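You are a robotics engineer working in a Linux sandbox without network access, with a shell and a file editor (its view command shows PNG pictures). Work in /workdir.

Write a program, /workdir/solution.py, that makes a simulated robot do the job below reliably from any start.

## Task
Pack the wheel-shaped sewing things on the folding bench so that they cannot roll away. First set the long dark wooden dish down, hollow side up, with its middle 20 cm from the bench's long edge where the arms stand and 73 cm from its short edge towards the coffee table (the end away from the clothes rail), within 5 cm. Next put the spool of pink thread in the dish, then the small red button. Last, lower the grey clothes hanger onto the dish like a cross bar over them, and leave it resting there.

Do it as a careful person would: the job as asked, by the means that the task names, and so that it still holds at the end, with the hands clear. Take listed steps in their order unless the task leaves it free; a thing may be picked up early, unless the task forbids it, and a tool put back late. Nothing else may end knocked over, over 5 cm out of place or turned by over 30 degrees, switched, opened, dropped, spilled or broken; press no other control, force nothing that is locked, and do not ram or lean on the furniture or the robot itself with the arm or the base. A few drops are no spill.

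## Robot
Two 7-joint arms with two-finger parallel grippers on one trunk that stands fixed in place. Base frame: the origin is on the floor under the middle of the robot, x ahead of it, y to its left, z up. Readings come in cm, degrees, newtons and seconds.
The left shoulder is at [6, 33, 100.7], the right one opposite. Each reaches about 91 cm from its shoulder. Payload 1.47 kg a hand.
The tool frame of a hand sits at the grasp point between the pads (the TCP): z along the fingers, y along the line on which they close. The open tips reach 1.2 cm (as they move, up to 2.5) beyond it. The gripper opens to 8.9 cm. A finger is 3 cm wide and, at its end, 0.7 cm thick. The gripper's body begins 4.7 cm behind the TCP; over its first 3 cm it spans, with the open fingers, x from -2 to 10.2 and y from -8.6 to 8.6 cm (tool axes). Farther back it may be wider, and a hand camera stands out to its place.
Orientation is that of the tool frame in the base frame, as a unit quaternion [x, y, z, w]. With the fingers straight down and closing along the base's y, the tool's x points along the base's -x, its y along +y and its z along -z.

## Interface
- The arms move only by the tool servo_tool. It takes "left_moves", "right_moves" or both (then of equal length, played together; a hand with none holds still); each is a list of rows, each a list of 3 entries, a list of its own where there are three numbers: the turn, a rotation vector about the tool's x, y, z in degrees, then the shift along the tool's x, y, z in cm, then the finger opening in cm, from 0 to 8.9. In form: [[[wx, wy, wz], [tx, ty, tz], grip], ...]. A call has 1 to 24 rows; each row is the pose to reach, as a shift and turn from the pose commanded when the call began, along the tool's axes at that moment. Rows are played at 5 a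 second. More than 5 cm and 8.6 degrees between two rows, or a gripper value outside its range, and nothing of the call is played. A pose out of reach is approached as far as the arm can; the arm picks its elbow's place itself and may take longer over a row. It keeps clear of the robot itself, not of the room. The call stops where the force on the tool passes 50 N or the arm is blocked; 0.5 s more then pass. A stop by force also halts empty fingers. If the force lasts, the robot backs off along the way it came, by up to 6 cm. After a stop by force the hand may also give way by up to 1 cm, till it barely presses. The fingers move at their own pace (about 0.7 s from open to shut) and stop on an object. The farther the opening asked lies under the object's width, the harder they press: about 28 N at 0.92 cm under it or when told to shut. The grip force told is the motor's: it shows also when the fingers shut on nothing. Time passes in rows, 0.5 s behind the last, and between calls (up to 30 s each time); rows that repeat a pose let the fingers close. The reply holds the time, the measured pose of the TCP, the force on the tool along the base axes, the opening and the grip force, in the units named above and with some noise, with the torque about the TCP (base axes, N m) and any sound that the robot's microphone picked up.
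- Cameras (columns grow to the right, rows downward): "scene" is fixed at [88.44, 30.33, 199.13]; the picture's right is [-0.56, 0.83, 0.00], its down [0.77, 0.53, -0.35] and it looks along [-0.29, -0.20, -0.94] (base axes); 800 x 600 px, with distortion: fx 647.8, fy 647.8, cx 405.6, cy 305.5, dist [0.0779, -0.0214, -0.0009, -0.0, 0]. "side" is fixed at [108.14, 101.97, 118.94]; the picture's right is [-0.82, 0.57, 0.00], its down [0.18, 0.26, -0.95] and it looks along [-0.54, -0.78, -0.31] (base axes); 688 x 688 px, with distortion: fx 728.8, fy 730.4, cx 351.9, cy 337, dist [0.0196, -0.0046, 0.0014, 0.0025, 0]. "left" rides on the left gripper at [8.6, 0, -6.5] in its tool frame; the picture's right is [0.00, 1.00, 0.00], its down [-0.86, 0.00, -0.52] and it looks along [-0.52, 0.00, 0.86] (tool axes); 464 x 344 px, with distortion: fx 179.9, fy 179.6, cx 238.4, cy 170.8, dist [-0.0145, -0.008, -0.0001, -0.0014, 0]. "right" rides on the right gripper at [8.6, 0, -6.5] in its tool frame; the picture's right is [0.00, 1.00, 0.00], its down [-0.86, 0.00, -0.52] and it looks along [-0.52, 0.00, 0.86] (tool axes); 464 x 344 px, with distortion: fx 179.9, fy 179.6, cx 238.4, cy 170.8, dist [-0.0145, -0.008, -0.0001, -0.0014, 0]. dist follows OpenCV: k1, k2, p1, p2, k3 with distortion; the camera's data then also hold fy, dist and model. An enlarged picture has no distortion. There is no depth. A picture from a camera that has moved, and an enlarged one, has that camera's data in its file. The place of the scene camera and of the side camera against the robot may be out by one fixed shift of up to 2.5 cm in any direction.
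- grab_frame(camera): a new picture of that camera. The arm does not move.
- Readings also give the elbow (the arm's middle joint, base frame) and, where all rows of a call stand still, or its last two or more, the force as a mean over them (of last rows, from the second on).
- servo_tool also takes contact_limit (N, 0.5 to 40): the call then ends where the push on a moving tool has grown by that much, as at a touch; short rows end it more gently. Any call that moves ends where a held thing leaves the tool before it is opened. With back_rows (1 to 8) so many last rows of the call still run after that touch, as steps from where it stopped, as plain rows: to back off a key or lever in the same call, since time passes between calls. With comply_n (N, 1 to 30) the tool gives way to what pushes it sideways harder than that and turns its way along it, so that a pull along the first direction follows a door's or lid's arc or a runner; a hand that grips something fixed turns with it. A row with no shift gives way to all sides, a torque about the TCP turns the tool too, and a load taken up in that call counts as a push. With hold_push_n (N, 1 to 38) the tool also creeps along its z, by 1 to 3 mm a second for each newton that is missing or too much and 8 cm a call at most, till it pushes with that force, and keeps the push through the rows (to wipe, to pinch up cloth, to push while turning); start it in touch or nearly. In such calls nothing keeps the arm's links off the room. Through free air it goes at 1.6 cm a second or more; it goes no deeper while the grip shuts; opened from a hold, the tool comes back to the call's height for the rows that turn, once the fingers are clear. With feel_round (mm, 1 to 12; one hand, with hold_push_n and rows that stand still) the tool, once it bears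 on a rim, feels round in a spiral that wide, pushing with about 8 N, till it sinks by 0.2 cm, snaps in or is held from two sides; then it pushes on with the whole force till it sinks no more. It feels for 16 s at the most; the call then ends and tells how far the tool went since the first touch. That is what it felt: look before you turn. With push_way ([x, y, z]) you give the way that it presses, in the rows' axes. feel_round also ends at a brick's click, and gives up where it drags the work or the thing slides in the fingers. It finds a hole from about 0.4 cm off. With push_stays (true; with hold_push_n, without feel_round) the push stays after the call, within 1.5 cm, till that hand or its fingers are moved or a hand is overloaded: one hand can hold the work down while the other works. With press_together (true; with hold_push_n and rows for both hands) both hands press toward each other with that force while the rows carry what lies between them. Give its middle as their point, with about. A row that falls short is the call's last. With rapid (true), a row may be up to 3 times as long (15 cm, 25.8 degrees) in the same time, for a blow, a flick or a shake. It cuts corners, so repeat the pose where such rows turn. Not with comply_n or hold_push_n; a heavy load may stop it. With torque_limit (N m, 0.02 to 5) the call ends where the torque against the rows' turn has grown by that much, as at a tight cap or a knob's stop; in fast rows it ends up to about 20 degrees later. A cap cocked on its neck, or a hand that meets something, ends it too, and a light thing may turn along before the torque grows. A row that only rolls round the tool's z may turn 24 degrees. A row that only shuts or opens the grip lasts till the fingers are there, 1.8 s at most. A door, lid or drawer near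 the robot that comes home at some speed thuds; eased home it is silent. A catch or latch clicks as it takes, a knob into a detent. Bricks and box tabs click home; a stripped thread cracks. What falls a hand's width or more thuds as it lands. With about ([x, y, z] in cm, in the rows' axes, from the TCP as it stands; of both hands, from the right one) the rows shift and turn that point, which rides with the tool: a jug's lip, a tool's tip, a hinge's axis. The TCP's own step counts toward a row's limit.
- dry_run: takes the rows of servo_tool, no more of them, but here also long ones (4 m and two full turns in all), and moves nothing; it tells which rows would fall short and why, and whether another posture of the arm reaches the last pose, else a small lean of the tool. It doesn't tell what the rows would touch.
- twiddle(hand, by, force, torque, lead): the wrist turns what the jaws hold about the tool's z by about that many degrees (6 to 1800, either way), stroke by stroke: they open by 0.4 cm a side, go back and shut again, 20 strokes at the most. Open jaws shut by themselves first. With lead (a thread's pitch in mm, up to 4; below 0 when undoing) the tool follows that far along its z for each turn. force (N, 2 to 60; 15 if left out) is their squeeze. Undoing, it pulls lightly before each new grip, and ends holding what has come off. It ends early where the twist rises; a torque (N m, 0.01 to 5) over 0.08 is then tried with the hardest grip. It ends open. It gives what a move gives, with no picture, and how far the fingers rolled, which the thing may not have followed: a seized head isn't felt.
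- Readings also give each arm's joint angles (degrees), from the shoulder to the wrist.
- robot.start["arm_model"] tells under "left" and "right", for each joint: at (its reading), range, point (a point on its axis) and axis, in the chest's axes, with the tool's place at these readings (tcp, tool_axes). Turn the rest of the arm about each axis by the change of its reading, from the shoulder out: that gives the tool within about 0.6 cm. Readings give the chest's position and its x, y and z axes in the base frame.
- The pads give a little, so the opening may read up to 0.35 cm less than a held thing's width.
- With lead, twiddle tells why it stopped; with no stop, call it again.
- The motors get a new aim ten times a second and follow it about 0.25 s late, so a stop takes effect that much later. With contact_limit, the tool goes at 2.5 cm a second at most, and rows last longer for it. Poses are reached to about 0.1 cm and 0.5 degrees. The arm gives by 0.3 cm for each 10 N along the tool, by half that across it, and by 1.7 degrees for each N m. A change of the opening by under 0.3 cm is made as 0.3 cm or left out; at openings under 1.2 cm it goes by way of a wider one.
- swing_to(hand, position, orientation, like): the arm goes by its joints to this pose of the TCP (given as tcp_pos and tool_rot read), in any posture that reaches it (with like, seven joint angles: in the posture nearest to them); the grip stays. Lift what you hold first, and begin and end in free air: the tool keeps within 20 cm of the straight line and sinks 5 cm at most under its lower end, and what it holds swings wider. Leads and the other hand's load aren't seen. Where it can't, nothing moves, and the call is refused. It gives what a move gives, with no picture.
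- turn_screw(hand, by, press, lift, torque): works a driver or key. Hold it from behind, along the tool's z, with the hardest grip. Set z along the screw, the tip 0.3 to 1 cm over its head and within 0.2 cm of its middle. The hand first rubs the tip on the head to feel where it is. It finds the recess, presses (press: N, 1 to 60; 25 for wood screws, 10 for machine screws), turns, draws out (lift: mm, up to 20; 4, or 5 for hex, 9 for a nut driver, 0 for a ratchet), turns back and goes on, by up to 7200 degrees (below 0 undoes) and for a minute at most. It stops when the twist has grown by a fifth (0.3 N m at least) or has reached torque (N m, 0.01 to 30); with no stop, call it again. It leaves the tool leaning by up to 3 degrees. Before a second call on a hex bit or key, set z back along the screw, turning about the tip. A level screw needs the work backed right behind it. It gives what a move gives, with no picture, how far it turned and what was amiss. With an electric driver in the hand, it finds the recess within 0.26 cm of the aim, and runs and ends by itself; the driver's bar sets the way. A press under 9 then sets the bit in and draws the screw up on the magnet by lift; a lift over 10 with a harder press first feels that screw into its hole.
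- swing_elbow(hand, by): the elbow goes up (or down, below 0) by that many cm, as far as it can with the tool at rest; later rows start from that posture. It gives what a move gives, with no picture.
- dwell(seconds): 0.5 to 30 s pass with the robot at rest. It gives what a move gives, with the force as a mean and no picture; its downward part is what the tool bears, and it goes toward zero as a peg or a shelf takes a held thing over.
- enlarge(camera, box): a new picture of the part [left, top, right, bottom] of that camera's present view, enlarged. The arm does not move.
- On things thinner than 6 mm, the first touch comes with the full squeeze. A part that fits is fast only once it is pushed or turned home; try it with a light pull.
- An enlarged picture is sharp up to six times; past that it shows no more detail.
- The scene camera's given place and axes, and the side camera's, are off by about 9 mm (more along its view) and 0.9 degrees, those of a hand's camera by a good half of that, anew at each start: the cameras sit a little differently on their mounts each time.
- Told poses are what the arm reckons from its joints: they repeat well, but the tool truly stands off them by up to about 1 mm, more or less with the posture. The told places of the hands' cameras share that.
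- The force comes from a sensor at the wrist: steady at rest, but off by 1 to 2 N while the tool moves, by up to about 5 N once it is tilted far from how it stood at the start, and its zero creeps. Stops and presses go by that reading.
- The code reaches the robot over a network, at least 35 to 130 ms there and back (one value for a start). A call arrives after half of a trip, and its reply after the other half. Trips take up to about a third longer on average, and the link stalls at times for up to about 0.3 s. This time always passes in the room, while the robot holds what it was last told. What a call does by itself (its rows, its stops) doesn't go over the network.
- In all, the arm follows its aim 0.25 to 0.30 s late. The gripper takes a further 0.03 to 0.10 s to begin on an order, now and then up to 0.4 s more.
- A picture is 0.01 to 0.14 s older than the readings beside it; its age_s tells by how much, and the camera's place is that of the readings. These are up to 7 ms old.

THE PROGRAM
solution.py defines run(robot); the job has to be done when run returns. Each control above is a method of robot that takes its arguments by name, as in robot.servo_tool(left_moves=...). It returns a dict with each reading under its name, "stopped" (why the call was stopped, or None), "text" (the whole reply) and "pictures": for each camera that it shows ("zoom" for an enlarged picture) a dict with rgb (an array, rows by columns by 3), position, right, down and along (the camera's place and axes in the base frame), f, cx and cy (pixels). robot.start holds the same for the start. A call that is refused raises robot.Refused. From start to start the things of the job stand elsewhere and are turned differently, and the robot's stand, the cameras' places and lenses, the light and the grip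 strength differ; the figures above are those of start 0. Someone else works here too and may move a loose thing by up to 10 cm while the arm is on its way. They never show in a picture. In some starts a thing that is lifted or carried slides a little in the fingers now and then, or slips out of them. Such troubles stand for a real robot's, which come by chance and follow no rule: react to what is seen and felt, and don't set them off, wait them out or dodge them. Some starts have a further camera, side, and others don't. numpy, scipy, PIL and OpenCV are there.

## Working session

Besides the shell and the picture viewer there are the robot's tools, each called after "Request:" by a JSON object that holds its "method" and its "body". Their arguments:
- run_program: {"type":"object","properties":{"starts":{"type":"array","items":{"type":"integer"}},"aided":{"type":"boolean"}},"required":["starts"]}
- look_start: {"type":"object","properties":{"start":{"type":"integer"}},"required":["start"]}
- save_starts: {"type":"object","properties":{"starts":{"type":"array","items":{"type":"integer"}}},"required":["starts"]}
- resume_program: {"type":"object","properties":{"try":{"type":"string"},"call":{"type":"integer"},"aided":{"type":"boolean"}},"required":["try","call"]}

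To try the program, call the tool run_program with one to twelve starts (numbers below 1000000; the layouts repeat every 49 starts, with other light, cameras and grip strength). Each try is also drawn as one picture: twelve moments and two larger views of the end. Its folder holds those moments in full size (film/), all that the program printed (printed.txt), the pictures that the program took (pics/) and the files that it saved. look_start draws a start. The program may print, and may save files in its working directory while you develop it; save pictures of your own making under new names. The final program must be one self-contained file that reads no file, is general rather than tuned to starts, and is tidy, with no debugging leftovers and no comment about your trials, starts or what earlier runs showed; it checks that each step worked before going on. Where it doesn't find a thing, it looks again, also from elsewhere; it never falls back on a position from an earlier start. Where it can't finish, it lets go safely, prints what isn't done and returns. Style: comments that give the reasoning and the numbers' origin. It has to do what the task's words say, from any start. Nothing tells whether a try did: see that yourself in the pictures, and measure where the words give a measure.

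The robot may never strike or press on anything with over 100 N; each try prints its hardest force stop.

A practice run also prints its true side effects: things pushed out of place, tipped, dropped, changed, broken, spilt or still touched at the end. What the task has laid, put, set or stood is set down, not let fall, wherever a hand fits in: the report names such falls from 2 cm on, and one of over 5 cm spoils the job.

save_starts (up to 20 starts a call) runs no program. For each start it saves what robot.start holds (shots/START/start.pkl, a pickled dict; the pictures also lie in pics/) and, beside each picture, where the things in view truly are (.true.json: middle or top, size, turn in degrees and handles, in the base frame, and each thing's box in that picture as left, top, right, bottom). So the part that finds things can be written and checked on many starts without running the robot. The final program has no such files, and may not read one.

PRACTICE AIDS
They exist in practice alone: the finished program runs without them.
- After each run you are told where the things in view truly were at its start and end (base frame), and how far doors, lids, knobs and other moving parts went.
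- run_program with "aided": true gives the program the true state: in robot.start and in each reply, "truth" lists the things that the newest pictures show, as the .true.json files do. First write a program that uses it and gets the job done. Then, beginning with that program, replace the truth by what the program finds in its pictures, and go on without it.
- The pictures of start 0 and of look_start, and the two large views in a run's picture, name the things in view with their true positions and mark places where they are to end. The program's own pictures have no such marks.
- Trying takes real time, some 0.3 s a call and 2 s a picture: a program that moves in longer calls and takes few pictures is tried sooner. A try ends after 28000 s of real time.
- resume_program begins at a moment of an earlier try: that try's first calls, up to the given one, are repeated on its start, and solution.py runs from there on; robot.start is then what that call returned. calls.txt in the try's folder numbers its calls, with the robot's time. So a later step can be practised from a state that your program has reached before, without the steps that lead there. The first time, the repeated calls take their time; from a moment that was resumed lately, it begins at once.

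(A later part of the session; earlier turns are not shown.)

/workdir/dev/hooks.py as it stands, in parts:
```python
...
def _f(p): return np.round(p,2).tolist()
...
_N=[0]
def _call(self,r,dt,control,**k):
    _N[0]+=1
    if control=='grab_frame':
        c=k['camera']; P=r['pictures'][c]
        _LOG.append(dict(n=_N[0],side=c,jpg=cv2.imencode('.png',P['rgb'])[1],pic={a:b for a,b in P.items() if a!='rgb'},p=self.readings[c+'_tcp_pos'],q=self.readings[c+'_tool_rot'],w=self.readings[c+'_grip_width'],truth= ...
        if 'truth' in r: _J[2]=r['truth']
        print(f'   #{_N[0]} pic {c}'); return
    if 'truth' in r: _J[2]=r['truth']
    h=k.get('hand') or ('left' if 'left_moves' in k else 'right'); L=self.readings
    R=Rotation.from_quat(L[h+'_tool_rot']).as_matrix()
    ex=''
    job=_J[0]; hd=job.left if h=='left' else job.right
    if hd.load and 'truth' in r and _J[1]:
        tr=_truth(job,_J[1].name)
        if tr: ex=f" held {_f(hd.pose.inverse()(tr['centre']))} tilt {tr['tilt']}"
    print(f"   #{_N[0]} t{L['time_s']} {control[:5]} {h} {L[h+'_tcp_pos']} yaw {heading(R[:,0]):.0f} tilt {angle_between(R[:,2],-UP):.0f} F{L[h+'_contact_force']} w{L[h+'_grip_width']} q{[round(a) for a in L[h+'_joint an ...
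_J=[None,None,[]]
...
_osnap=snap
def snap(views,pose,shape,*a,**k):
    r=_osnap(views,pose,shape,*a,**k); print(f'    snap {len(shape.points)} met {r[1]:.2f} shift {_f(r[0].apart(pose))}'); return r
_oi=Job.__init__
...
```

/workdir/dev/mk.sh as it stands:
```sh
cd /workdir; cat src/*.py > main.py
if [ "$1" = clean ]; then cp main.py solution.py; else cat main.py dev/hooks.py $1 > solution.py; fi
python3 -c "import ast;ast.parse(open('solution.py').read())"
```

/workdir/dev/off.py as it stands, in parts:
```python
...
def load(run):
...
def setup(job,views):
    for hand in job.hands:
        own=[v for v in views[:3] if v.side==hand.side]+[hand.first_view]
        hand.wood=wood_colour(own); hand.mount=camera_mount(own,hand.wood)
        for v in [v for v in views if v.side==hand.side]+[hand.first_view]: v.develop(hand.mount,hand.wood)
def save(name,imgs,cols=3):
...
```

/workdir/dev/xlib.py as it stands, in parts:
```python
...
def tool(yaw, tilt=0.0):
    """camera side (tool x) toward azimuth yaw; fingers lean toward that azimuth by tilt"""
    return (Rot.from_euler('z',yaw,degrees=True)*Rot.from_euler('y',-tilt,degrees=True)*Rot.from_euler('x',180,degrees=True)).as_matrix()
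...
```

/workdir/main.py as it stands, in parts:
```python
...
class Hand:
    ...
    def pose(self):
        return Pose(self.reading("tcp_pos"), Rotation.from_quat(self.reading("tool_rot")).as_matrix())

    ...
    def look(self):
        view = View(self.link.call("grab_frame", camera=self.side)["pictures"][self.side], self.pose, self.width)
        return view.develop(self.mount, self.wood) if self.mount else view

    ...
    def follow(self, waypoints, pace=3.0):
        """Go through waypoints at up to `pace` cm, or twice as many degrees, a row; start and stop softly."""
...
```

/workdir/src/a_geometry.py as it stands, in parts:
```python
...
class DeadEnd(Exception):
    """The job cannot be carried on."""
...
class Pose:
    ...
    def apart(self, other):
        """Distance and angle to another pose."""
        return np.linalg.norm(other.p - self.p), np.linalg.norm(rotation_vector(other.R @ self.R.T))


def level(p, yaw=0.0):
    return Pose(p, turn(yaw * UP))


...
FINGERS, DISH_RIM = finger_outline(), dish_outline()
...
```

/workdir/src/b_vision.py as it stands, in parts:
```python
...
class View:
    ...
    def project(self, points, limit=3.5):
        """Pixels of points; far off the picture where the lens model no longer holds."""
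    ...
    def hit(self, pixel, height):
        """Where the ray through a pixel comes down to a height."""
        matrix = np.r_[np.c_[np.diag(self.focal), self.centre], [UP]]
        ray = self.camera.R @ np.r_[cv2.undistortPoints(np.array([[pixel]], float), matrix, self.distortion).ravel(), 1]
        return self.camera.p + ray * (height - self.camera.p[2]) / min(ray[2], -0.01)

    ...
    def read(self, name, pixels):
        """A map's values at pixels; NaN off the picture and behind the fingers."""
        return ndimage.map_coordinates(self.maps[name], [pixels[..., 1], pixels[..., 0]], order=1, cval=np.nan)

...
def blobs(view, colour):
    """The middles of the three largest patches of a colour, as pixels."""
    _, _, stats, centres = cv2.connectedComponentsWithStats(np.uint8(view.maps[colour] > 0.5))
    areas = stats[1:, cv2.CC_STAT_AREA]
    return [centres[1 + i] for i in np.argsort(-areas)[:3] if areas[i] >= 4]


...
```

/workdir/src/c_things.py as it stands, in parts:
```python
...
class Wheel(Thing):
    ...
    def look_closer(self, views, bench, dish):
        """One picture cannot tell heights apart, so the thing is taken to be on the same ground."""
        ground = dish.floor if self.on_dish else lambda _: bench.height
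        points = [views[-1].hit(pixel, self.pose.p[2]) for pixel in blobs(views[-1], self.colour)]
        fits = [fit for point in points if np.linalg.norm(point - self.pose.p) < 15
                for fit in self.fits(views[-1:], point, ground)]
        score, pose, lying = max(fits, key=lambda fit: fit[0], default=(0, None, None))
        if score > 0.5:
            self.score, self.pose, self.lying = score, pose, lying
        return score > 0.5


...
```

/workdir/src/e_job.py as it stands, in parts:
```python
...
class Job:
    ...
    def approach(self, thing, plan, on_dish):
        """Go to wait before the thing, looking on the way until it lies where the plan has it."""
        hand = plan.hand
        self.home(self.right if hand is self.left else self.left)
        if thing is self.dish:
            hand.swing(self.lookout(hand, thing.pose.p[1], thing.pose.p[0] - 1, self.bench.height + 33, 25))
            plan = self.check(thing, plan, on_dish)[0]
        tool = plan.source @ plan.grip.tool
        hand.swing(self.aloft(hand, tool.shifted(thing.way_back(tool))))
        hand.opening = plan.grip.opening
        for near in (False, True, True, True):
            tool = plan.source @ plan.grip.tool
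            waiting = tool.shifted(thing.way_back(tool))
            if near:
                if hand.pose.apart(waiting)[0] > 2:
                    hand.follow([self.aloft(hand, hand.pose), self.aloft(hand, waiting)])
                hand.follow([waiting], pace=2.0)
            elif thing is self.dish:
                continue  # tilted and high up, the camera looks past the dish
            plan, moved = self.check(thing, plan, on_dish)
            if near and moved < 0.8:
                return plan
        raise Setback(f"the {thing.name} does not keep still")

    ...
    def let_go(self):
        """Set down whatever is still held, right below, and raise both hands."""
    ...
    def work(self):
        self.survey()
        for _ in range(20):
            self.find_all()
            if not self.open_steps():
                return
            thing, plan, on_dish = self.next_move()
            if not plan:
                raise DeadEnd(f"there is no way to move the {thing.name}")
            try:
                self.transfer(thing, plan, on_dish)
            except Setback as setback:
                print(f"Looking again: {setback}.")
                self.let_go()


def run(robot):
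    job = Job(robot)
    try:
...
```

View /workdir/runs/009_start0/film.png

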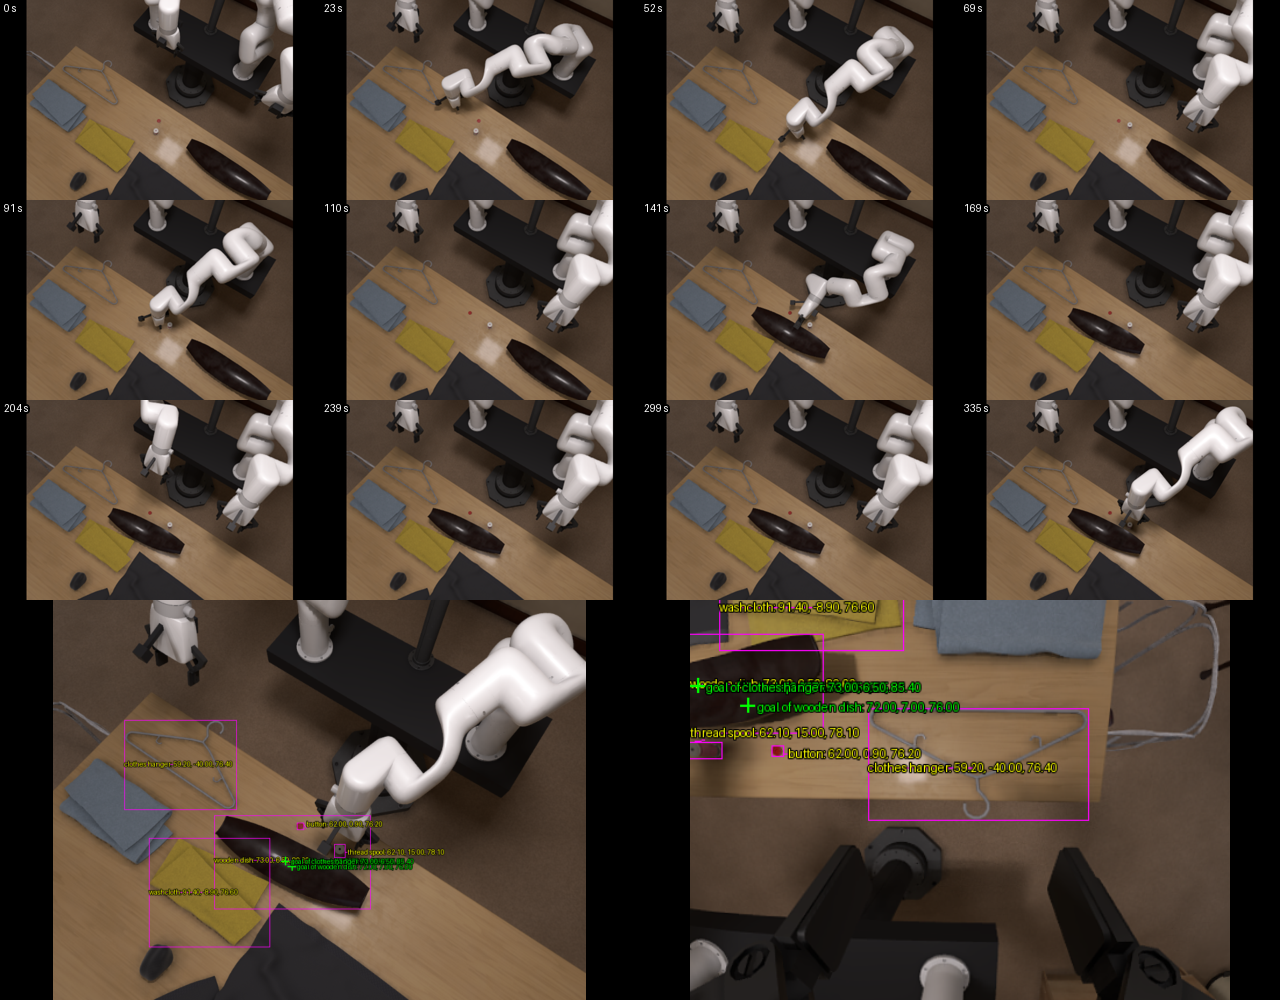

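```bash
cd /workdir && cat >> dev/off.py <<'E'
def draw(v,pts,col=(0,255,0),img=None,k=1):
    img=cv2.resize(v.rgb,None,fx=k,fy=k,interpolation=cv2.INTER_CUBIC) if img is None else img
    for p in v.project(pts): cv2.circle(img,(int(round((p[0]+.5)*k-.5)),int(round((p[1]+.5)*k-.5))),1,col,-1)
    return img
def cmap(v): return np.dstack([v.maps['red']+v.maps['pink'],v.maps['white'],v.maps['pink']+v.maps['white']])*255
E
python3 - <<'E'
import sys; sys.path.insert(0,'/workdir/dev')
from off import *
job,views=load(9); setup(job,views)
V={v.n:v for v in views}
d=level((65.6,50.9,76),90)
save('o.png',[draw(V[66],d(DISH_RIM.points)),draw(V[70],d(DISH_RIM.points)),draw(V[70],level((64.83,51.8,76),87.6)(DISH_RIM.points))]+[V[n].rgb for n in (21,92,46)]+[cmap(V[n]) for n in (21,92,46)])
E
```

```text
(no output)
```

View /workdir/pics/o.png

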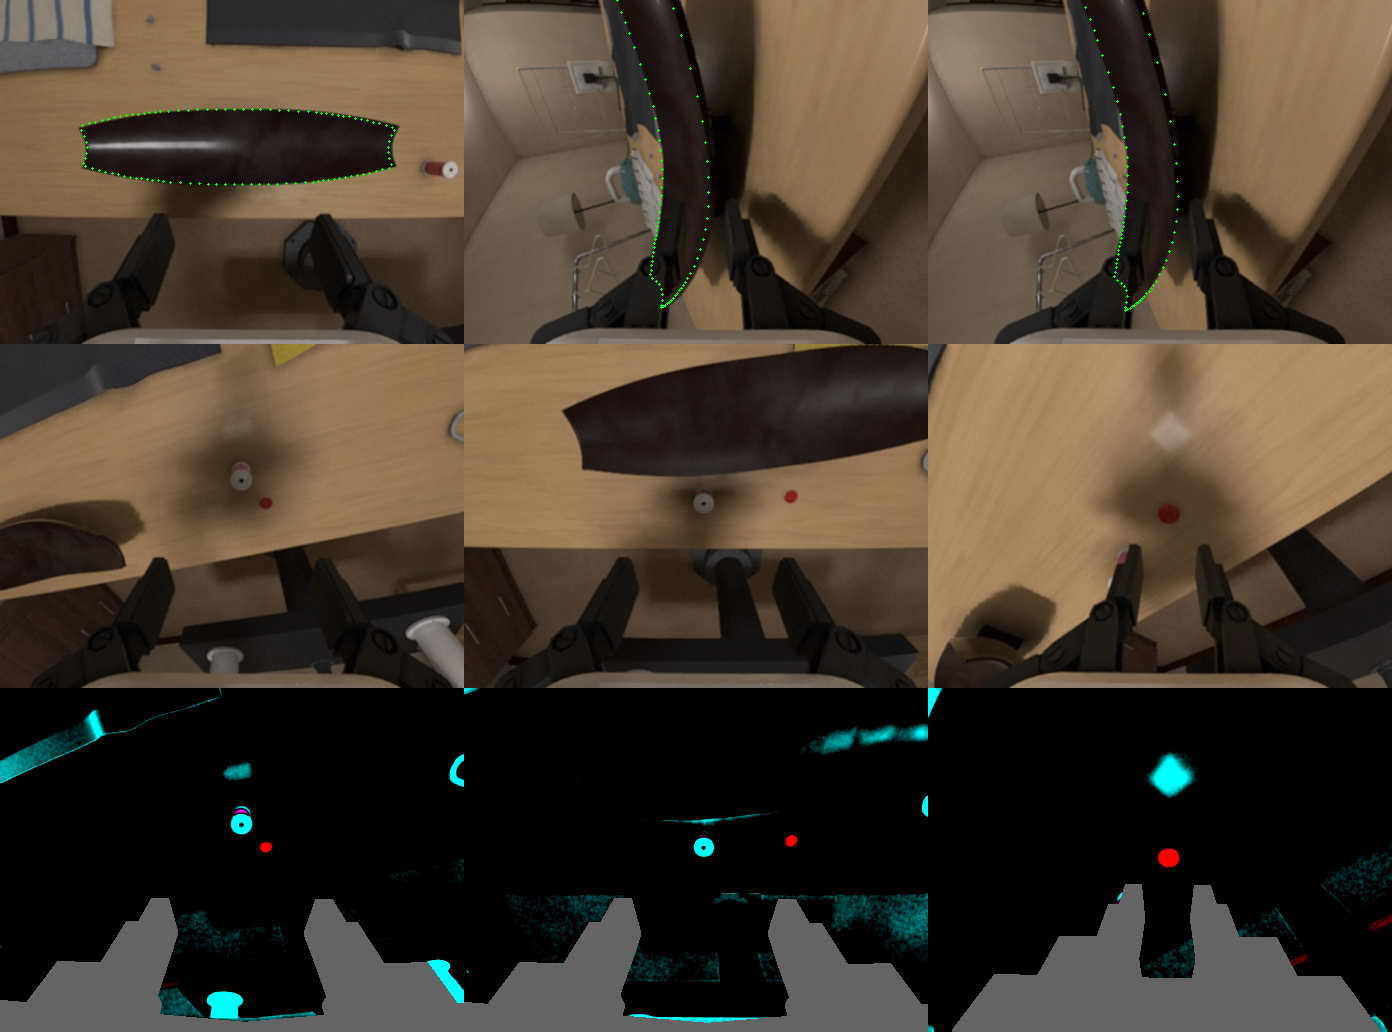

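```bash
cd /workdir && python3 - <<'E'
s=open('src/c_things.py').read()
s=s.replace('''        points = [views[-1].hit(pixel, self.pose.p[2]) for pixel in blobs(views[-1], self.colour)]
''','''        # From straight above the spool shows no pink, so its old place is tried as well.
        points = [self.pose.p] + [views[-1].hit(pixel, self.pose.p[2]) for pixel in blobs(views[-1], self.colour)]
''')
open('src/c_things.py','w').write(s)
s=open('src/e_job.py').read()
s=s.replace('''                hand.follow([waiting], pace=2.0)
            elif thing is self.dish:
                continue  # tilted and high up, the camera looks past the dish
''','''                hand.follow([waiting], pace=2.0)
                if thing is self.dish:
                    hand.look()
                    return plan
''')
s=s.replace('''                self.let_go()


def run''','''                self.let_go()
        raise DeadEnd("too many setbacks")


def run''').replace("range(20):","range(12):")
open('src/e_job.py','w').write(s)
s=open('dev/hooks.py').read()
s=s.replace('''    _N[0]+=1
''','''    _N[0]+=1
    for t in r.get('truth',[]):
        if 'centre' in t and t['name'] in ('wooden dish','thread spool','button','clothes hanger'):
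            o=_SEEN.get(t['name']); j=_J[0]
            held=_J[1] is not None and _J[1].name in t['name'] and any(h.load for h in j.hands)
            if o and not held and (np.linalg.norm(np.subtract(o['centre'],t['centre']))>0.25 or abs(o['tilt']-t['tilt'])>3): print(f"      ~~ {t['name']} {o['centre']} yaw {o['yaw']} tilt {o['tilt']} -> {t['centre']} yaw {t['yaw']} tilt {t['tilt']}")
            _SEEN[t['name']]=t
''').replace("_N=[0]","_N=[0]; _SEEN={}")
s=s.replace("r=_osnap(views,pose,shape,*a,**k); print(f'    snap {len(shape.points)} met {r[1]:.2f} shift {_f(r[0].apart(pose))}'); return r","r=_osnap(views,pose,shape,*a,**k); print(f'    snap {len(shape.points)} met {r[1]:.2f} shift {_f(r[0].apart(pose))}'); return r")
open('dev/hooks.py','w').write(s)
E
sh dev/mk.sh
```

```text
(no output)
```

Request:
{"method": "run_program", "body": {"starts": [0,3,5,6], "aided": true}}

```text
start 0: the program ran to its end; ended at 277 s after 173 calls; force stops 0; side effects: none; picture: runs/010_start0/film.png
truly, at the start (base frame, cm): wooden dish middle [65.6, 50.9, 80.6], turned -90.0 degrees; front of the bench top [65.0, 0.0, 76.0], turned -90.0 degrees; thread spool middle [69.3, 10.6, 78.1], turned 26.0 degrees; button middle [63.0, 8.0, 76.2], turned 135.0 degrees; clothes hanger middle [59.2, -40.0, 76.4], turned -90.0 degrees
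truly, at the end (base frame, cm): wooden dish middle [69.3, 44.7, 80.6], turned -78.0 degrees; front of the bench top [65.0, 0.0, 76.0], turned -90.0 degrees; thread spool middle [62.1, 0.9, 78.1], turned 27.0 degrees; button middle [62.1, 12.9, 76.2], turned 165.0 degrees; clothes hanger middle [59.2, -40.0, 76.4], turned -90.0 degrees; lint wad middle [80.0, 65.5, 76.4], turned -90.0 degrees
s [the spool has been moved] s b d [the thing has left the fingers] d [the dish is no longer where it was] d [the dish is no longer where it was] d [the dish is no longer where it was] d [the dish is no longer where it was] d [the dish is no longer where it was] d [the dish is no longer where it was] d [the dish is no longer where it was] d [the dish is no longer where it was] => Not done: too many setbacks

start 3: the program ran to its end; ended at 300 s after 165 calls; force stops 0; side effects: none; picture: runs/010_start3/film.png
truly, at the start (base frame, cm): wooden dish middle [63.5, 36.2, 80.6], turned -97.0 degrees; front of the bench top [60.0, 5.0, 76.0], turned -90.0 degrees; thread spool middle [53.0, 5.1, 78.1], turned 121.0 degrees; button middle [66.3, 4.3, 76.2], turned 173.0 degrees; clothes hanger middle [54.2, -35.0, 76.4], turned -90.0 degrees
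truly, at the end (base frame, cm): wooden dish middle [68.3, 12.7, 80.6], turned -97.0 degrees; front of the bench top [60.0, 5.0, 76.0], turned -90.0 degrees; thread spool middle [68.0, 12.9, 80.2], turned 81.0 degrees; button middle [68.1, 7.8, 78.7], turned -122.0 degrees; clothes hanger middle [68.8, 15.8, 81.3], turned 173.0 degrees; guest towel middle [83.5, -40.8, 76.8], its own corners [[79.7, -22.8, 76.5], [75.8, -51.7, 76.3], [87.1, -58.4, 76.3], [91.3, -29.8, 77.7]], 41% lying open
b b d S [the spool met something on the way down] B H => Done.

start 5: the program ran to its end; ended at 248 s after 140 calls; force stops 0; side effects: none; picture: runs/010_start5/film.png
truly, at the start (base frame, cm): wooden dish middle [66.9, 28.9, 80.6], turned 106.0 degrees; front of the bench top [65.0, 0.0, 76.0], turned -90.0 degrees; thread spool middle [60.9, 3.1, 78.1], turned -160.0 degrees; button middle [55.2, 2.6, 76.2], turned -8.0 degrees; clothes hanger middle [59.2, -40.0, 76.4], turned -90.0 degrees
truly, at the end (base frame, cm): wooden dish middle [73.3, 7.5, 80.6], turned 94.0 degrees; front of the bench top [65.0, 0.0, 76.0], turned -90.0 degrees; thread spool middle [73.4, 7.5, 80.3], turned -171.0 degrees; button middle [74.4, 5.1, 78.5], turned 20.0 degrees; clothes hanger middle [73.2, 10.0, 81.2], turned -176.0 degrees
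s d S B H => Done.

start 6: the program ran to its end; ended at 313 s after 173 calls; force stops 0; side effects: none; picture: runs/010_start6/film.png
truly, at the start (base frame, cm): wooden dish middle [67.2, 53.9, 80.6], turned 95.0 degrees; front of the bench top [65.0, 0.0, 76.0], turned -90.0 degrees; thread spool middle [65.6, 7.6, 78.1], turned -129.0 degrees; button middle [62.0, 2.4, 76.2], turned 87.0 degrees; clothes hanger middle [59.2, -40.0, 76.4], turned -90.0 degrees
truly, at the end (base frame, cm): wooden dish middle [72.6, 7.3, 80.6], turned 95.0 degrees; front of the bench top [65.0, 0.0, 76.0], turned -90.0 degrees; thread spool middle [72.9, 7.3, 80.2], turned -163.0 degrees; button middle [72.6, 5.0, 78.5], turned 146.0 degrees; clothes hanger middle [72.5, 9.8, 81.2], turned -176.0 degrees
s d S B [the button is no longer where it was] B [the button is no longer where it was] B [the button is no longer where it was] B [the button is no longer where it was] B H => Done.
```

```bash
cd /workdir; cat > dev/lg.sh <<'E'
# usage: lg.sh run start from to  -> log without home/overview noise
f=/workdir/runs/$(printf %03d $1)_start$2/log.txt
awk -v a=${3:-0} -v b=${4:-9999} '{ if ($1 ~ /^#/) n=substr($1,2)+0; if (n>=a && n<=b) print }' $f | grep -v -E 'tilt 22 |pic (left|right)' | sed -e 's/stopped in row \([0-9]*\) (.* hand): the force on the tool.*/TOUCH@\1/' | cut -c1-210
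E
for s in 0 3 5 6; do echo == $s; grep -n -B3 -A1 '~~' runs/010_start$s/log.txt | grep -v -E 'pic|snap' | cut -c1-170 | head -40; done
```

```text
== 0
43-  CHECK spool [69.25, 10.58, 78.27] yaw 0.0 sc 0.65 | err [-0.05, -0.02] z 78.1 yaw 26.0 tilt 0 moved 0.31
44-   #22 t45.4 servo left [68.3, 10.75, 96.2] yaw -15 tilt 0 F[-0.1, 0.0, 0.1] w4.56 q[20, 42, 0, 58, 0, 80, 4] 
45:      ~~ thread spool [69.3, 10.6, 78.1] yaw 26.0 tilt 0 -> [71.9, 3.6, 78.1] yaw 26.0 tilt 0
46-   #23 t47.8 servo left [69.23, 10.67, 85.18] yaw -15 tilt 1 F[-0.2, -0.2, 0.0] w4.56 q[19, 48, 0, 66, 0, 67, 5] 
--
142-   #86 t147.7 servo left [55.91, 49.72, 82.42] yaw 91 tilt 60 F[0.0, -0.3, 0.1] w2.69 q[-38, 34, 5, 144, -32, -57, 89] 
143-   #87 t151.7 servo left [60.17, 49.82, 79.95] yaw 91 tilt 60 F[0.0, -0.4, 0.1] w2.69 q[-36, 41, 6, 135, -29, -55, 88] 
144:      ~~ wooden dish [65.6, 50.9, 80.6] yaw -90.0 tilt 0 -> [66.1, 50.8, 81.1] yaw -91.0 tilt 4
145-   #88 t152.9 servo left [60.35, 49.88, 80.32] yaw 91 tilt 61 F[2.0, 0.0, 3.6] w0.88 q[-36, 42, 6, 135, -29, -56, 88] 
== 3
118-   #73 t130.3 servo left [52.71, 36.24, 82.4] yaw 87 tilt 60 F[0.4, -0.7, 0.0] w2.69 q[-6, 31, -5, 158, -13, -70, 90] 
119-   #74 t134.3 servo left [57.01, 35.92, 79.85] yaw 87 tilt 60 F[0.3, -0.3, 0.2] w2.69 q[-6, 38, -4, 148, -12, -66, 91] 
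120:      ~~ wooden dish [63.5, 36.2, 80.6] yaw -97.0 tilt 0 -> [63.7, 36.2, 80.8] yaw -98.0 tilt 1
121-   #75 t135.7 servo left [57.18, 36.02, 80.14] yaw 87 tilt 61 F[2.3, 0.2, 3.3] w0.86 q[-6, 39, -3, 148, -12, -68, 92] 
--
123-   #77 t142.1 servo left [61.8, 12.54, 83.36] yaw 90 tilt 73 F[0.2, 0.2, -3.0] w0.74 q[21, 50, 15, 125, 35, -74, 76] held [0.36, 3.03, 6.08] tilt 2 
124-   #78 t144.7 servo left [61.93, 12.62, 83.37] yaw 90 tilt 60 F[0.3, -0.5, -3.0] w0.74 q[19, 40, 18, 127, 43, -56, 69] held [0.29, 3.05, 6.06] tilt 13 
125-   #79 t147.7 servo left [61.81, 12.5, 80.38] yaw 90 tilt 61 F[-2.4, 1.0, 4.7] w0.74 q[19, 46, 17, 125, 39, -60, 72] held [0.19, 3.54, 5.58] tilt 3 
126:      ~~ wooden dish [68.4, 12.7, 80.8] yaw -99.0 tilt 3 -> [68.1, 12.7, 80.6] yaw -99.0 tilt 0
127-   #80 t150.0 servo left [61.84, 12.51, 80.43] yaw 90 tilt 62 F[0.5, -0.4, -0.1] w2.69 q[19, 46, 17, 125, 39, -61, 73] 
--
199-  AIM dish [68.74, 12.77, 76.08] yaw 80.9 | err [0.64, 0.07] z 80.6 yaw -99.0 tilt 0 grip change [0.0, 0.0]
200-   #128 t233.2 servo left [67.96, 7.78, 83.06] yaw -99 tilt 0 F[-0.3, -0.1, -0.2] w2.15 q[26, 48, -6, 70, 5, 63, -79] held [0.2, 0.04, 2.36] tilt 0 
201:      ~~ thread spool [68.0, 12.8, 80.3] yaw 91.0 tilt 5 -> [67.9, 12.8, 80.2] yaw 91.0 tilt 9
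202-   #129 t235.6 servo left [67.96, 7.78, 81.71] yaw -99 tilt 0 F[0.0, -0.4, 1.0] w2.15 q[26, 49, -6, 70, 5, 61, -79] held [0.2, 0.04, 2.41] tilt 0 stopped in row 9 (le
203:      ~~ thread spool [67.9, 12.8, 80.2] yaw 91.0 tilt 9 -> [68.0, 12.7, 80.2] yaw 93.0 tilt 17
204:      ~~ button [67.9, 7.6, 79.3] yaw -120.0 tilt 0 -> [68.1, 7.8, 78.7] yaw -122.0 tilt 8
205-   #130 t236.8 servo left [67.96, 7.79, 81.72] yaw -99 tilt 1 F[-0.4, 0.3, 0.9] w3.16 q[26, 49, -6, 69, 5, 62, -79] 
== 5
84-   #49 t86.7 servo right [57.3, 26.24, 82.44] yaw 106 tilt 60 F[-0.1, -0.6, -0.3] w2.68 q[84, 66, -49, 79, -41, 8, 9] 
85-   #50 t90.7 servo right [61.5, 27.38, 79.83] yaw 106 tilt 59 F[0.0, -0.5, -0.6] w2.68 q[73, 73, -42, 64, -39, 11, 3] 
86:      ~~ wooden dish [66.9, 28.9, 80.6] yaw 106.0 tilt 0 -> [67.1, 28.9, 80.8] yaw 106.0 tilt 2
87-   #51 t92.1 servo right [61.53, 27.36, 79.93] yaw 106 tilt 60 F[0.1, -1.5, 1.3] w1.04 q[73, 73, -43, 64, -39, 10, 4] 
--
162-  AIM dish [73.54, 7.91, 76.1] yaw 91.9 | err [0.34, 0.31] z 80.6 yaw 92.0 tilt 0 grip change [0.0, 0.0]
163-   #103 t181.8 servo right [73.36, 1.87, 83.81] yaw 62 tilt 20 F[-0.4, -0.4, -0.1] w2.2 q[17, 57, 14, 59, 1, 49, -40] held [-0.01, -0.05, 2.35] tilt 20 
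164-   #104 t184.8 servo right [73.29, 1.93, 81.81] yaw 63 tilt 20 F[-0.4, -0.3, 0.4] w2.2 q[17, 59, 14, 59, 1, 48, -41] held [0.06, 0.01, 2.38] tilt 20 stopped in row 12
165:      ~~ button [73.7, 2.7, 79.6] yaw 23.0 tilt 20 -> [74.4, 5.1, 78.4] yaw 20.0 tilt 17
166-   #105 t186.0 servo right [73.28, 1.95, 81.83] yaw 63 tilt 20 F[-0.4, 0.2, 0.6] w3.16 q[17, 59, 14, 59, 1, 48, -41] 
--
193-   #120 t209.4 servo right [70.06, -49.09, 84.49] yaw 90 tilt 0 F[-0.2, -0.4, -0.5] w2.6 q[-17, 45, 4, 72, -3, 64, -102] 
194-   #121 t214.4 servo right [70.12, -49.13, 78.49] yaw 89 tilt 0 F[-0.3, -0.1, 0.3] w2.6 q[-17, 50, 4, 74, -4, 56, -101] stopped in row 22 (right hand): the force on t
195-   #122 t215.8 servo right [70.13, -49.13, 78.49] yaw 89 tilt 0 F[0.0, -0.2, -0.2] w2.6 q[-17, 50, 4, 74, -4, 56, -101] 
196:      ~~ clothes hanger [59.2, -40.0, 76.4] yaw -90.0 tilt 90 -> [59.7, -39.9, 76.4] yaw -91.0 tilt 90
197-   #123 t217.1 servo right [70.12, -49.13, 78.48] yaw 89 tilt 0 F[0.1, -0.2, -0.5] w0.72 q[-17, 49, 4, 74, -4, 56, -101] 
== 6
84-   #49 t87.6 servo left [57.49, 53.77, 82.37] yaw -86 tilt 60 F[-0.1, -0.4, 0.2] w2.69 q[-58, 38, 24, 140, -28, -49, -103] 
85-   #50 t91.6 servo left [61.8, 54.16, 79.89] yaw -86 tilt 60 F[-0.2, -0.5, 0.0] w2.69 q[-53, 46, 23, 130, -25, -47, -104] 
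86:      ~~ wooden dish [67.2, 53.9, 80.6] yaw 95.0 tilt 0 -> [67.4, 54.0, 80.9] yaw 96.0 tilt 2
87-   #51 t93.5 servo left [61.79, 54.21, 80.01] yaw -86 tilt 61 F[-0.4, -0.8, 2.0] w1.03 q[-53, 46, 23, 130, -25, -48, -104] 
88-   #52 t96.3 servo left [61.77, 54.27, 83.4] yaw -86 tilt 73 F[-0.1, -0.4, -2.8] w1.01 q[-56, 51, 25, 130, -29, -61, -106] held [0.52, -3.01, 5.16] tilt 3 
89:      ~~ thread spool [62.0, 15.0, 78.1] yaw -159.0 tilt 0 -> [62.6, 14.7, 78.1] yaw -157.0 tilt 0
90-   #53 t101.8 servo left [66.52, 10.36, 84.01] yaw -90 tilt 73 F[-0.4, -0.3, -3.2] w1.01 q[0, 64, 44, 109, 30, -78, -132] held [0.48, -3.07, 5.31] tilt 2 
91-   #54 t103.0 servo left [66.93, 7.6, 83.36] yaw -90 tilt 73 F[-0.2, -0.5, -2.9] w1.01 q[5, 66, 43, 104, 31, -77, -133] held [0.47, -3.1, 5.3] tilt 2 
92-   #55 t105.7 servo left [66.93, 7.64, 83.51] yaw -90 tilt 60 F[-0.2, -0.6, -3.0] w1.01 q[1, 60, 49, 104, 47, -65, -144] held [0.4, -3.06, 5.24] tilt 13 
93-   #56 t109.1 servo left [66.78, 7.69, 80.07] yaw -90 tilt 61 F[-1.4, -1.3, 1.9] w1.01 q[3, 65, 46, 102, 43, -67, -141] held [0.39, -3.59, 4.66] tilt 2 
94:      ~~ wooden dish [72.6, 7.3, 80.9] yaw 94.0 tilt 2 -> [72.5, 7.3, 80.6] yaw 94.0 tilt 0
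95-   #57 t111.2 servo left [66.77, 7.78, 80.01] yaw -90 tilt 61 F[-0.3, -0.5, -0.2] w2.64 q[3, 65, 46, 103, 42, -68, -140] 
--
128-  AIM dish [72.79, 7.2, 76.1] yaw 94.6 | err [0.29, -0.1] z 80.6 yaw 94.0 tilt 0 grip change [0.0, 0.0]
129-   #79 t148.7 servo left [72.35, 7.32, 83.78] yaw -11 tilt 10 F[-0.5, 0.1, -0.2] w2.71 q[25, 49, -5, 68, 2, 53, 10] held [0.07, -0.14, 1.51] tilt 0 
130-   #80 t151.8 servo left [72.41, 7.31, 81.83] yaw -11 tilt 10 F[-0.5, 0.1, 0.2] w2.71 q[25, 51, -5, 69, 2, 51, 10] held [0.12, -0.16, 1.47] tilt 0 stopped in row 13 (
131:      ~~ thread spool [72.8, 7.4, 80.4] yaw -168.0 tilt 0 -> [72.6, 7.3, 80.3] yaw -166.0 tilt 4
132-   #81 t153.1 servo left [72.41, 7.31, 81.83] yaw -11 tilt 10 F[-0.4, 0.1, 0.0] w4.61 q[25, 51, -5, 69, 2, 51, 10] 
--
234-  AIM dish [72.71, 7.47, 76.1] yaw 93.4 | err [0.21, 0.17] z 80.6 yaw 94.0 tilt 0 grip change [0.0, 0.0]
235-   #136 t246.0 servo right [72.7, 1.58, 83.38] yaw 63 tilt 20 F[0.3, -0.6, 0.5] w2.21 q[15, 57, 17, 61, -2, 49, -40] held [-0.12, -0.0, 2.38] tilt 20 
236-   #137 t248.7 servo right [72.66, 1.62, 81.8] yaw 63 tilt 20 F[0.4, -0.5, 0.4] w2.21 q[15, 58, 17, 61, -2, 47, -40] held [-0.18, -0.04, 2.38] tilt 20 stopped in row 
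237:      ~~ thread spool [72.7, 7.4, 80.3] yaw -165.0 tilt 7 -> [72.9, 7.3, 80.2] yaw -163.0 tilt 12
238:      ~~ button [72.9, 2.2, 79.5] yaw 151.0 tilt 20 -> [72.6, 4.9, 78.4] yaw 145.0 tilt 7
239-   #138 t250.0 servo right [72.65, 1.68, 81.89] yaw 63 tilt 19 F[-0.1, 1.0, 2.2] w3.12 q[15, 58, 17, 60, -2, 48, -40] 
--
266-   #153 t274.1 servo right [70.12, -48.7, 84.46] yaw 90 tilt 0 F[0.3, -0.5, 0.6] w2.59 q[-16, 45, 4, 72, -3, 63, -102] 
267-   #154 t279.2 servo right [70.17, -48.79, 78.52] yaw 90 tilt 0 F[0.3, -0.2, 0.7] w2.59 q[-17, 50, 4, 74, -4, 56, -102] stopped in row 22 (right hand): the force on t
268-   #155 t280.7 servo right [70.17, -48.79, 78.52] yaw 90 tilt 0 F[0.3, -0.3, 0.4] w2.59 q[-17, 50, 4, 74, -4, 56, -102] 
269:      ~~ clothes hanger [59.2, -40.0, 76.4] yaw -90.0 tilt 90 -> [59.6, -39.9, 76.4] yaw -90.0 tilt 90
270-   #156 t282.2 servo right [70.17, -48.8, 78.53] yaw 90 tilt 0 F[0.1, -0.3, 0.5] w0.72 q[-17, 50, 4, 74, -4, 56, -102] 
```

View /workdir/runs/010_start5/film.png

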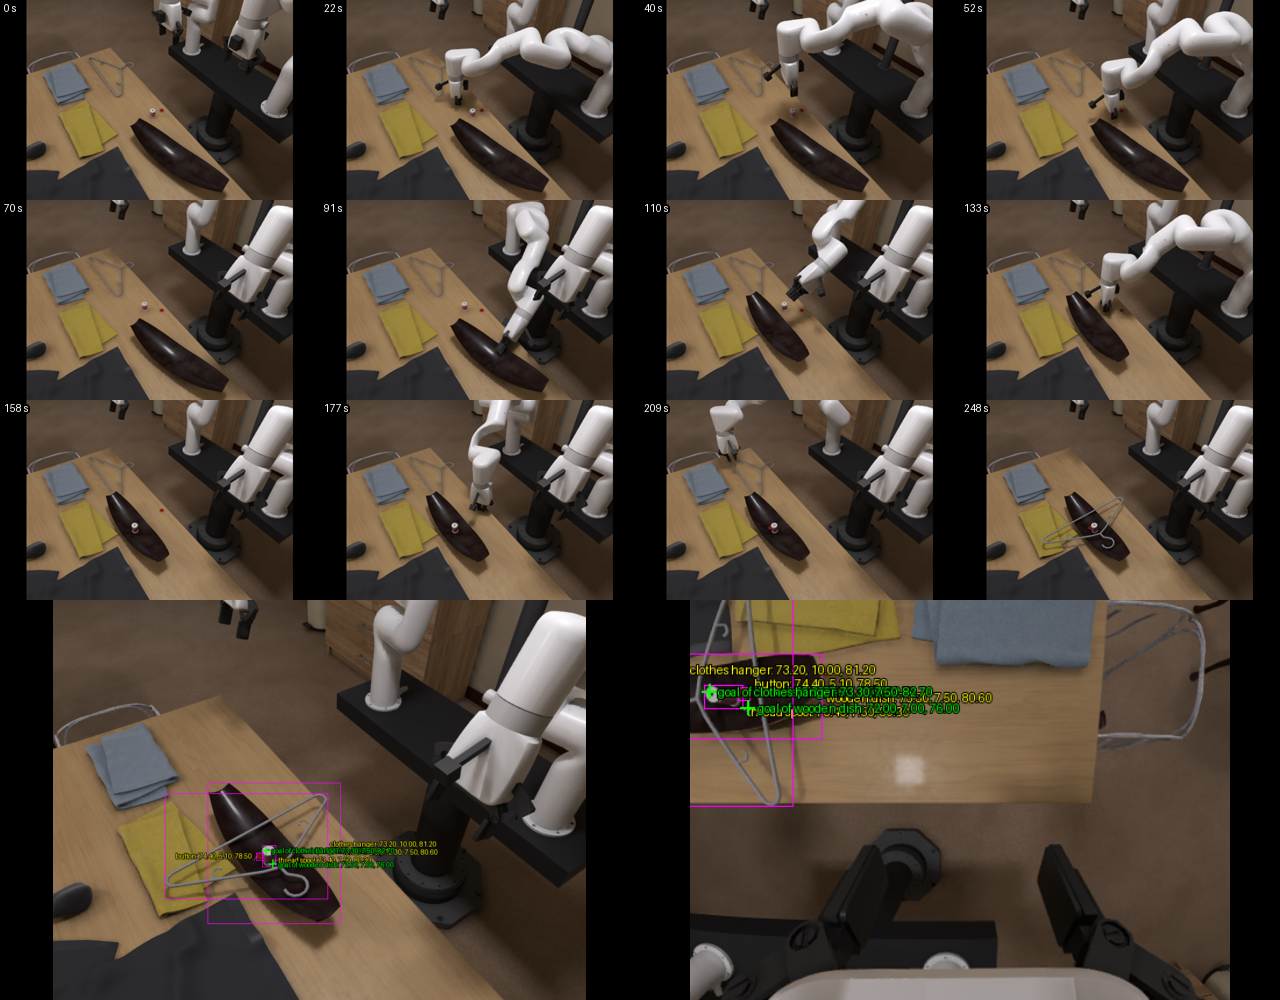

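```bash
cd /workdir && sh dev/lg.sh 10 0 80 108; echo; sh dev/lg.sh 10 3 20 60 | grep -v -E 'snap'
```

```text
    snap 102 met 0.96 shift [0.05, 0.22]
  CHECK dish [65.56, 50.58, 76.12] yaw 90.7 | err [-0.04, -0.32] z 80.6 yaw -90.0 tilt 0 moved 0.03
   #81 t142.1 swing left [55.66, 50.49, 96.17] yaw 91 tilt 60 F[-0.1, -0.3, 0.1] w8.88 q[-41, 8, 2, 144, -57, -40, 117] 
    snap 102 met 0.76 shift [0.7, 0.47]
  CHECK dish [65.8, 49.92, 76.12] yaw 91.1 | err [0.2, -0.98] z 80.6 yaw -90.0 tilt 0 moved 0.74
   #83 t143.6 servo left [55.93, 49.69, 96.05] yaw 91 tilt 60 F[-0.1, -0.3, -0.2] w2.69 q[-40, 7, 2, 145, -54, -40, 116] 
   #84 t146.2 servo left [55.84, 49.69, 82.42] yaw 91 tilt 60 F[0.0, -0.3, 0.2] w2.69 q[-38, 34, 5, 145, -32, -57, 88] 
   #86 t147.7 servo left [55.91, 49.72, 82.42] yaw 91 tilt 60 F[0.0, -0.3, 0.1] w2.69 q[-38, 34, 5, 144, -32, -57, 89] 
   #87 t151.7 servo left [60.17, 49.82, 79.95] yaw 91 tilt 60 F[0.0, -0.4, 0.1] w2.69 q[-36, 41, 6, 135, -29, -55, 88] 
      ~~ wooden dish [65.6, 50.9, 80.6] yaw -90.0 tilt 0 -> [66.1, 50.8, 81.1] yaw -91.0 tilt 4
   #88 t152.9 servo left [60.35, 49.88, 80.32] yaw 91 tilt 61 F[2.0, 0.0, 3.6] w0.88 q[-36, 42, 6, 135, -29, -56, 88] 
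   #89 t155.6 servo left [60.23, 49.86, 83.44] yaw 91 tilt 73 F[0.0, -0.4, -3.1] w0.84 q[-37, 46, 8, 134, -29, -70, 85] held [0.71, 3.02, 5.23] tilt 3 
   #90 t158.1 servo left [62.53, 35.39, 83.65] yaw 91 tilt 74 F[0.3, -0.4, -0.1] w0.0 q[-21, 47, 18, 138, -3, -75, 76] held [9.2, -0.91, 7.51] tilt 0 stopped in row 10 (left hand): the held thing left the tool;
Looking again: the thing has left the fingers.
   #91 t159.9 servo left [59.66, 35.32, 84.54] yaw 91 tilt 74 F[0.1, -0.4, 0.1] w0.0 q[-22, 44, 19, 144, -3, -79, 77] 
   #92 t161.9 servo left [59.58, 35.38, 96.05] yaw 91 tilt 74 F[0.0, -0.3, -0.1] w0.0 q[-26, 17, 23, 152, 0, -61, 84] 
   #93 t163.5 servo left [59.62, 35.39, 96.04] yaw 91 tilt 74 F[0.0, -0.4, 0.0] w8.88 q[-26, 17, 23, 152, 0, -61, 84] 
    snap 102 met 0.88 shift [0.28, 0.49]
    snap 108 met 0.98 shift [0.27, 0.04]
FOUND (1.4s)
  dish [69.24, 44.41, 76.12] yaw 102.5 | err [-0.06, -0.29] z 80.6 yaw -78.0 tilt 0
  spool [62.24, 0.72, 78.27] yaw 0.0 sc 2.43 | err [0.14, -0.18] z 78.1 yaw 27.0 tilt 0
  button [62.23, 12.64, 76.32] yaw 0.0 sc 1.18 | err [0.13, -0.26] z 76.2 yaw 165.0 tilt 0
  hanger [59.56, -40.2, 76.47] yaw 90.0 tilt 0.0 flat True | err [0.36, -0.2] z 76.4 yaw -90.0 tilt 90
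PLAN (0.2s) dish left cost 18 from [63.77, 43.19, 79.92] yaw 102 tilt 60 to [66.81, 7.12, 79.92] yaw 90 tilt 60 on False
   #100 t174.4 swing left [63.07, 44.55, 99.6] yaw -0 tilt 25 F[0.3, 0.0, 0.0] w8.88 q[0, 5, -14, 115, 12, 36, -21] 
    snap 102 met 0.95 shift [0.11, 0.2]
  CHECK dish [69.34, 44.37, 76.12] yaw 102.3 | err [0.04, -0.33] z 80.6 yaw -78.0 tilt 0 moved 0.11
   #102 t177.3 swing left [59.65, 42.27, 96.05] yaw 102 tilt 60 F[0.1, -0.2, 0.0] w8.88 q[-25, 5, 19, 150, 11, -35, 83] 
    snap 102 met 0.36 shift [0.91, 4.73]
    snap 102 met 0.24 shift [0.55, 0.92]
Looking again: the dish is no longer where it was.

   #20 t41.4 swing left [65.81, 5.12, 96.06] yaw -30 tilt 0 F[0.2, -0.2, 0.1] w8.89 q[25, 42, 1, 59, -1, 80, -4] 
  CHECK button [66.49, 4.34, 76.28] yaw 0.0 sc 0.73 | err [0.19, 0.04] z 76.2 yaw 173.0 tilt 0 moved 0.36
   #22 t44.2 servo left [65.64, 4.71, 96.11] yaw -30 tilt 0 F[0.2, -0.2, -0.1] w3.63 q[25, 41, 1, 60, -1, 79, -5] 
   #23 t46.6 servo left [66.43, 4.32, 84.49] yaw -30 tilt 0 F[0.1, -0.3, 0.0] w3.63 q[24, 47, 1, 68, -1, 65, -4] 
  CHECK button [66.35, 4.4, 76.28] yaw 0.0 sc 0.70 | err [0.05, 0.1] z 76.2 yaw 173.0 tilt 0 moved 0.15
   #25 t48.1 servo left [66.32, 4.37, 84.54] yaw -30 tilt 0 F[0.3, -0.4, -0.1] w3.63 q[25, 47, 1, 68, -1, 65, -4] 
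   #26 t53.3 servo left [66.36, 4.43, 78.46] yaw -30 tilt 0 F[-0.1, -0.2, 0.3] w3.63 q[24, 51, 1, 71, -1, 57, -4] TOUCH@23
   #27 t54.8 servo left [66.36, 4.42, 78.46] yaw -30 tilt 0 F[0.0, -0.4, 0.1] w3.63 q[24, 51, 1, 71, -1, 57, -4] 
   #28 t56.2 servo left [66.36, 4.43, 78.55] yaw -30 tilt 0 F[0.2, 0.0, -0.3] w2.15 q[24, 51, 1, 71, -1, 57, -4] 
   #29 t57.7 servo left [66.36, 4.42, 79.33] yaw -30 tilt 0 F[0.3, -0.5, -0.2] w2.15 q[24, 50, 1, 71, -1, 58, -4] held [-0.05, 0.05, 2.33] tilt 0 
   #30 t59.9 servo left [57.97, 1.02, 79.33] yaw -30 tilt 0 F[0.2, -0.4, -0.2] w2.15 q[30, 38, 2, 92, -2, 49, 2] held [-0.06, 0.05, 2.43] tilt 0 
   #31 t61.3 servo left [58.0, 1.04, 79.33] yaw -30 tilt 0 F[0.3, -0.3, -0.2] w2.15 q[30, 38, 2, 92, -2, 49, 2] held [0.02, 0.04, 2.43] tilt 0 
   #32 t63.1 servo left [58.09, 1.0, 78.55] yaw -30 tilt 0 F[0.4, -0.5, 0.3] w2.15 q[30, 39, 2, 92, -2, 48, 3] held [-0.08, 0.05, 2.35] tilt 0 TOUCH@6
   #33 t64.3 servo left [58.09, 1.0, 78.55] yaw -30 tilt 0 F[0.4, -0.4, 0.1] w3.16 q[30, 39, 2, 92, -2, 48, 2] 
   #34 t66.6 servo left [58.08, 1.01, 84.58] yaw -30 tilt 0 F[0.3, -0.6, -0.2] w3.16 q[30, 34, 2, 90, -2, 56, 2] 
   #35 t68.7 servo left [58.07, 0.98, 96.08] yaw -30 tilt 0 F[0.2, -0.3, -0.1] w3.16 q[29, 28, 3, 80, -2, 72, 2] 
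   #36 t70.3 servo left [58.08, 0.98, 96.08] yaw -30 tilt 0 F[0.0, -0.3, -0.1] w8.89 q[29, 28, 3, 80, -2, 72, 2] 
FOUND (1.4s)
  dish [63.72, 36.16, 76.08] yaw 83.4 | err [0.22, -0.04] z 80.6 yaw -97.0 tilt 0
  spool [53.39, 5.29, 78.23] yaw 0.0 sc 2.23 | err [0.39, 0.19] z 78.1 yaw 121.0 tilt 0
  button [58.43, 1.29, 76.28] yaw 0.0 sc 0.97 | err [0.43, 0.29] z 76.2 yaw 174.0 tilt 0
  hanger [54.59, -34.53, 76.43] yaw 89.8 tilt 0.0 flat True | err [0.39, 0.47] z 76.4 yaw -90.0 tilt 90
PLAN (0.2s) button left cost 0 from [58.43, 1.29, 78.53] yaw -30 tilt 0 to [56.0, -3.0, 78.53] yaw -30 tilt 0 on False
   #43 t81.0 swing left [58.52, 1.23, 96.0] yaw -30 tilt 0 F[0.2, -0.3, 0.0] w8.89 q[32, 29, -1, 79, 0, 72, 1] 
  CHECK button [58.15, 0.93, 76.28] yaw 0.0 sc 0.70 | err [0.15, -0.07] z 76.2 yaw 174.0 tilt 0 moved 0.45
   #45 t84.0 servo left [58.05, 1.0, 96.16] yaw -30 tilt 0 F[0.3, -0.3, 0.0] w3.67 q[32, 28, -1, 80, 0, 72, 1] 
   #46 t86.4 servo left [58.18, 0.88, 84.5] yaw -30 tilt 0 F[0.0, -0.6, 0.3] w3.67 q[32, 34, 0, 90, 0, 56, 2] 
  CHECK button [58.16, 1.02, 76.28] yaw 0.0 sc 0.74 | err [0.16, 0.02] z 76.2 yaw 174.0 tilt 0 moved 0.09
   #48 t87.9 servo left [58.16, 1.09, 84.55] yaw -30 tilt 0 F[0.2, -0.3, 0.0] w3.67 q[32, 34, 0, 90, 0, 56, 1] 
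   #49 t93.2 servo left [58.1, 0.96, 78.45] yaw -30 tilt 0 F[0.1, -0.1, 0.8] w3.67 q[32, 40, 0, 92, 0, 49, 2] TOUCH@23
   #50 t94.7 servo left [58.11, 0.96, 78.45] yaw -30 tilt 0 F[0.3, 0.0, 0.3] w3.67 q[32, 40, 0, 92, 0, 49, 2] 
   #51 t96.1 servo left [58.12, 0.94, 78.53] yaw -30 tilt 0 F[0.2, -0.8, 2.3] w2.15 q[32, 40, 0, 92, 0, 49, 2] 
   #52 t97.5 servo left [58.11, 0.99, 79.27] yaw -30 tilt 0 F[0.4, -0.1, -0.1] w2.15 q[32, 39, 0, 92, 0, 50, 2] held [-0.1, 0.05, 2.37] tilt 0 
   #53 t99.3 servo left [56.0, -3.06, 79.29] yaw -30 tilt 0 F[0.2, 0.0, 0.0] w2.15 q[35, 40, 1, 90, 0, 51, 6] held [-0.06, 0.07, 2.39] tilt 0 
   #54 t100.8 servo left [55.98, -3.07, 79.42] yaw -30 tilt 0 F[0.2, 0.1, -0.2] w2.15 q[36, 40, 0, 90, 0, 50, 6] held [-0.05, 0.07, 2.32] tilt 0 
   #55 t102.7 servo left [55.89, -3.15, 78.52] yaw -30 tilt 0 F[0.3, -0.5, 0.3] w2.15 q[36, 40, 0, 90, 0, 49, 6] held [-0.1, 0.0, 2.32] tilt 0 TOUCH@7
   #56 t104.1 servo left [55.89, -3.15, 78.52] yaw -30 tilt 0 F[0.1, -0.6, 0.0] w3.16 q[36, 40, 0, 90, 0, 49, 6] 
   #57 t106.3 servo left [55.91, -3.12, 84.54] yaw -30 tilt 0 F[0.2, -0.2, -0.2] w3.16 q[35, 35, 1, 88, 0, 57, 6] 
   #58 t108.4 servo left [55.88, -3.05, 96.12] yaw -30 tilt 0 F[0.3, -0.1, -0.3] w3.16 q[35, 29, 1, 78, -1, 73, 6] 
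   #59 t110.0 servo left [55.89, -3.04, 96.11] yaw -30 tilt 0 F[0.3, -0.2, -0.2] w8.89 q[35, 29, 1, 78, -1, 73, 6] 
```

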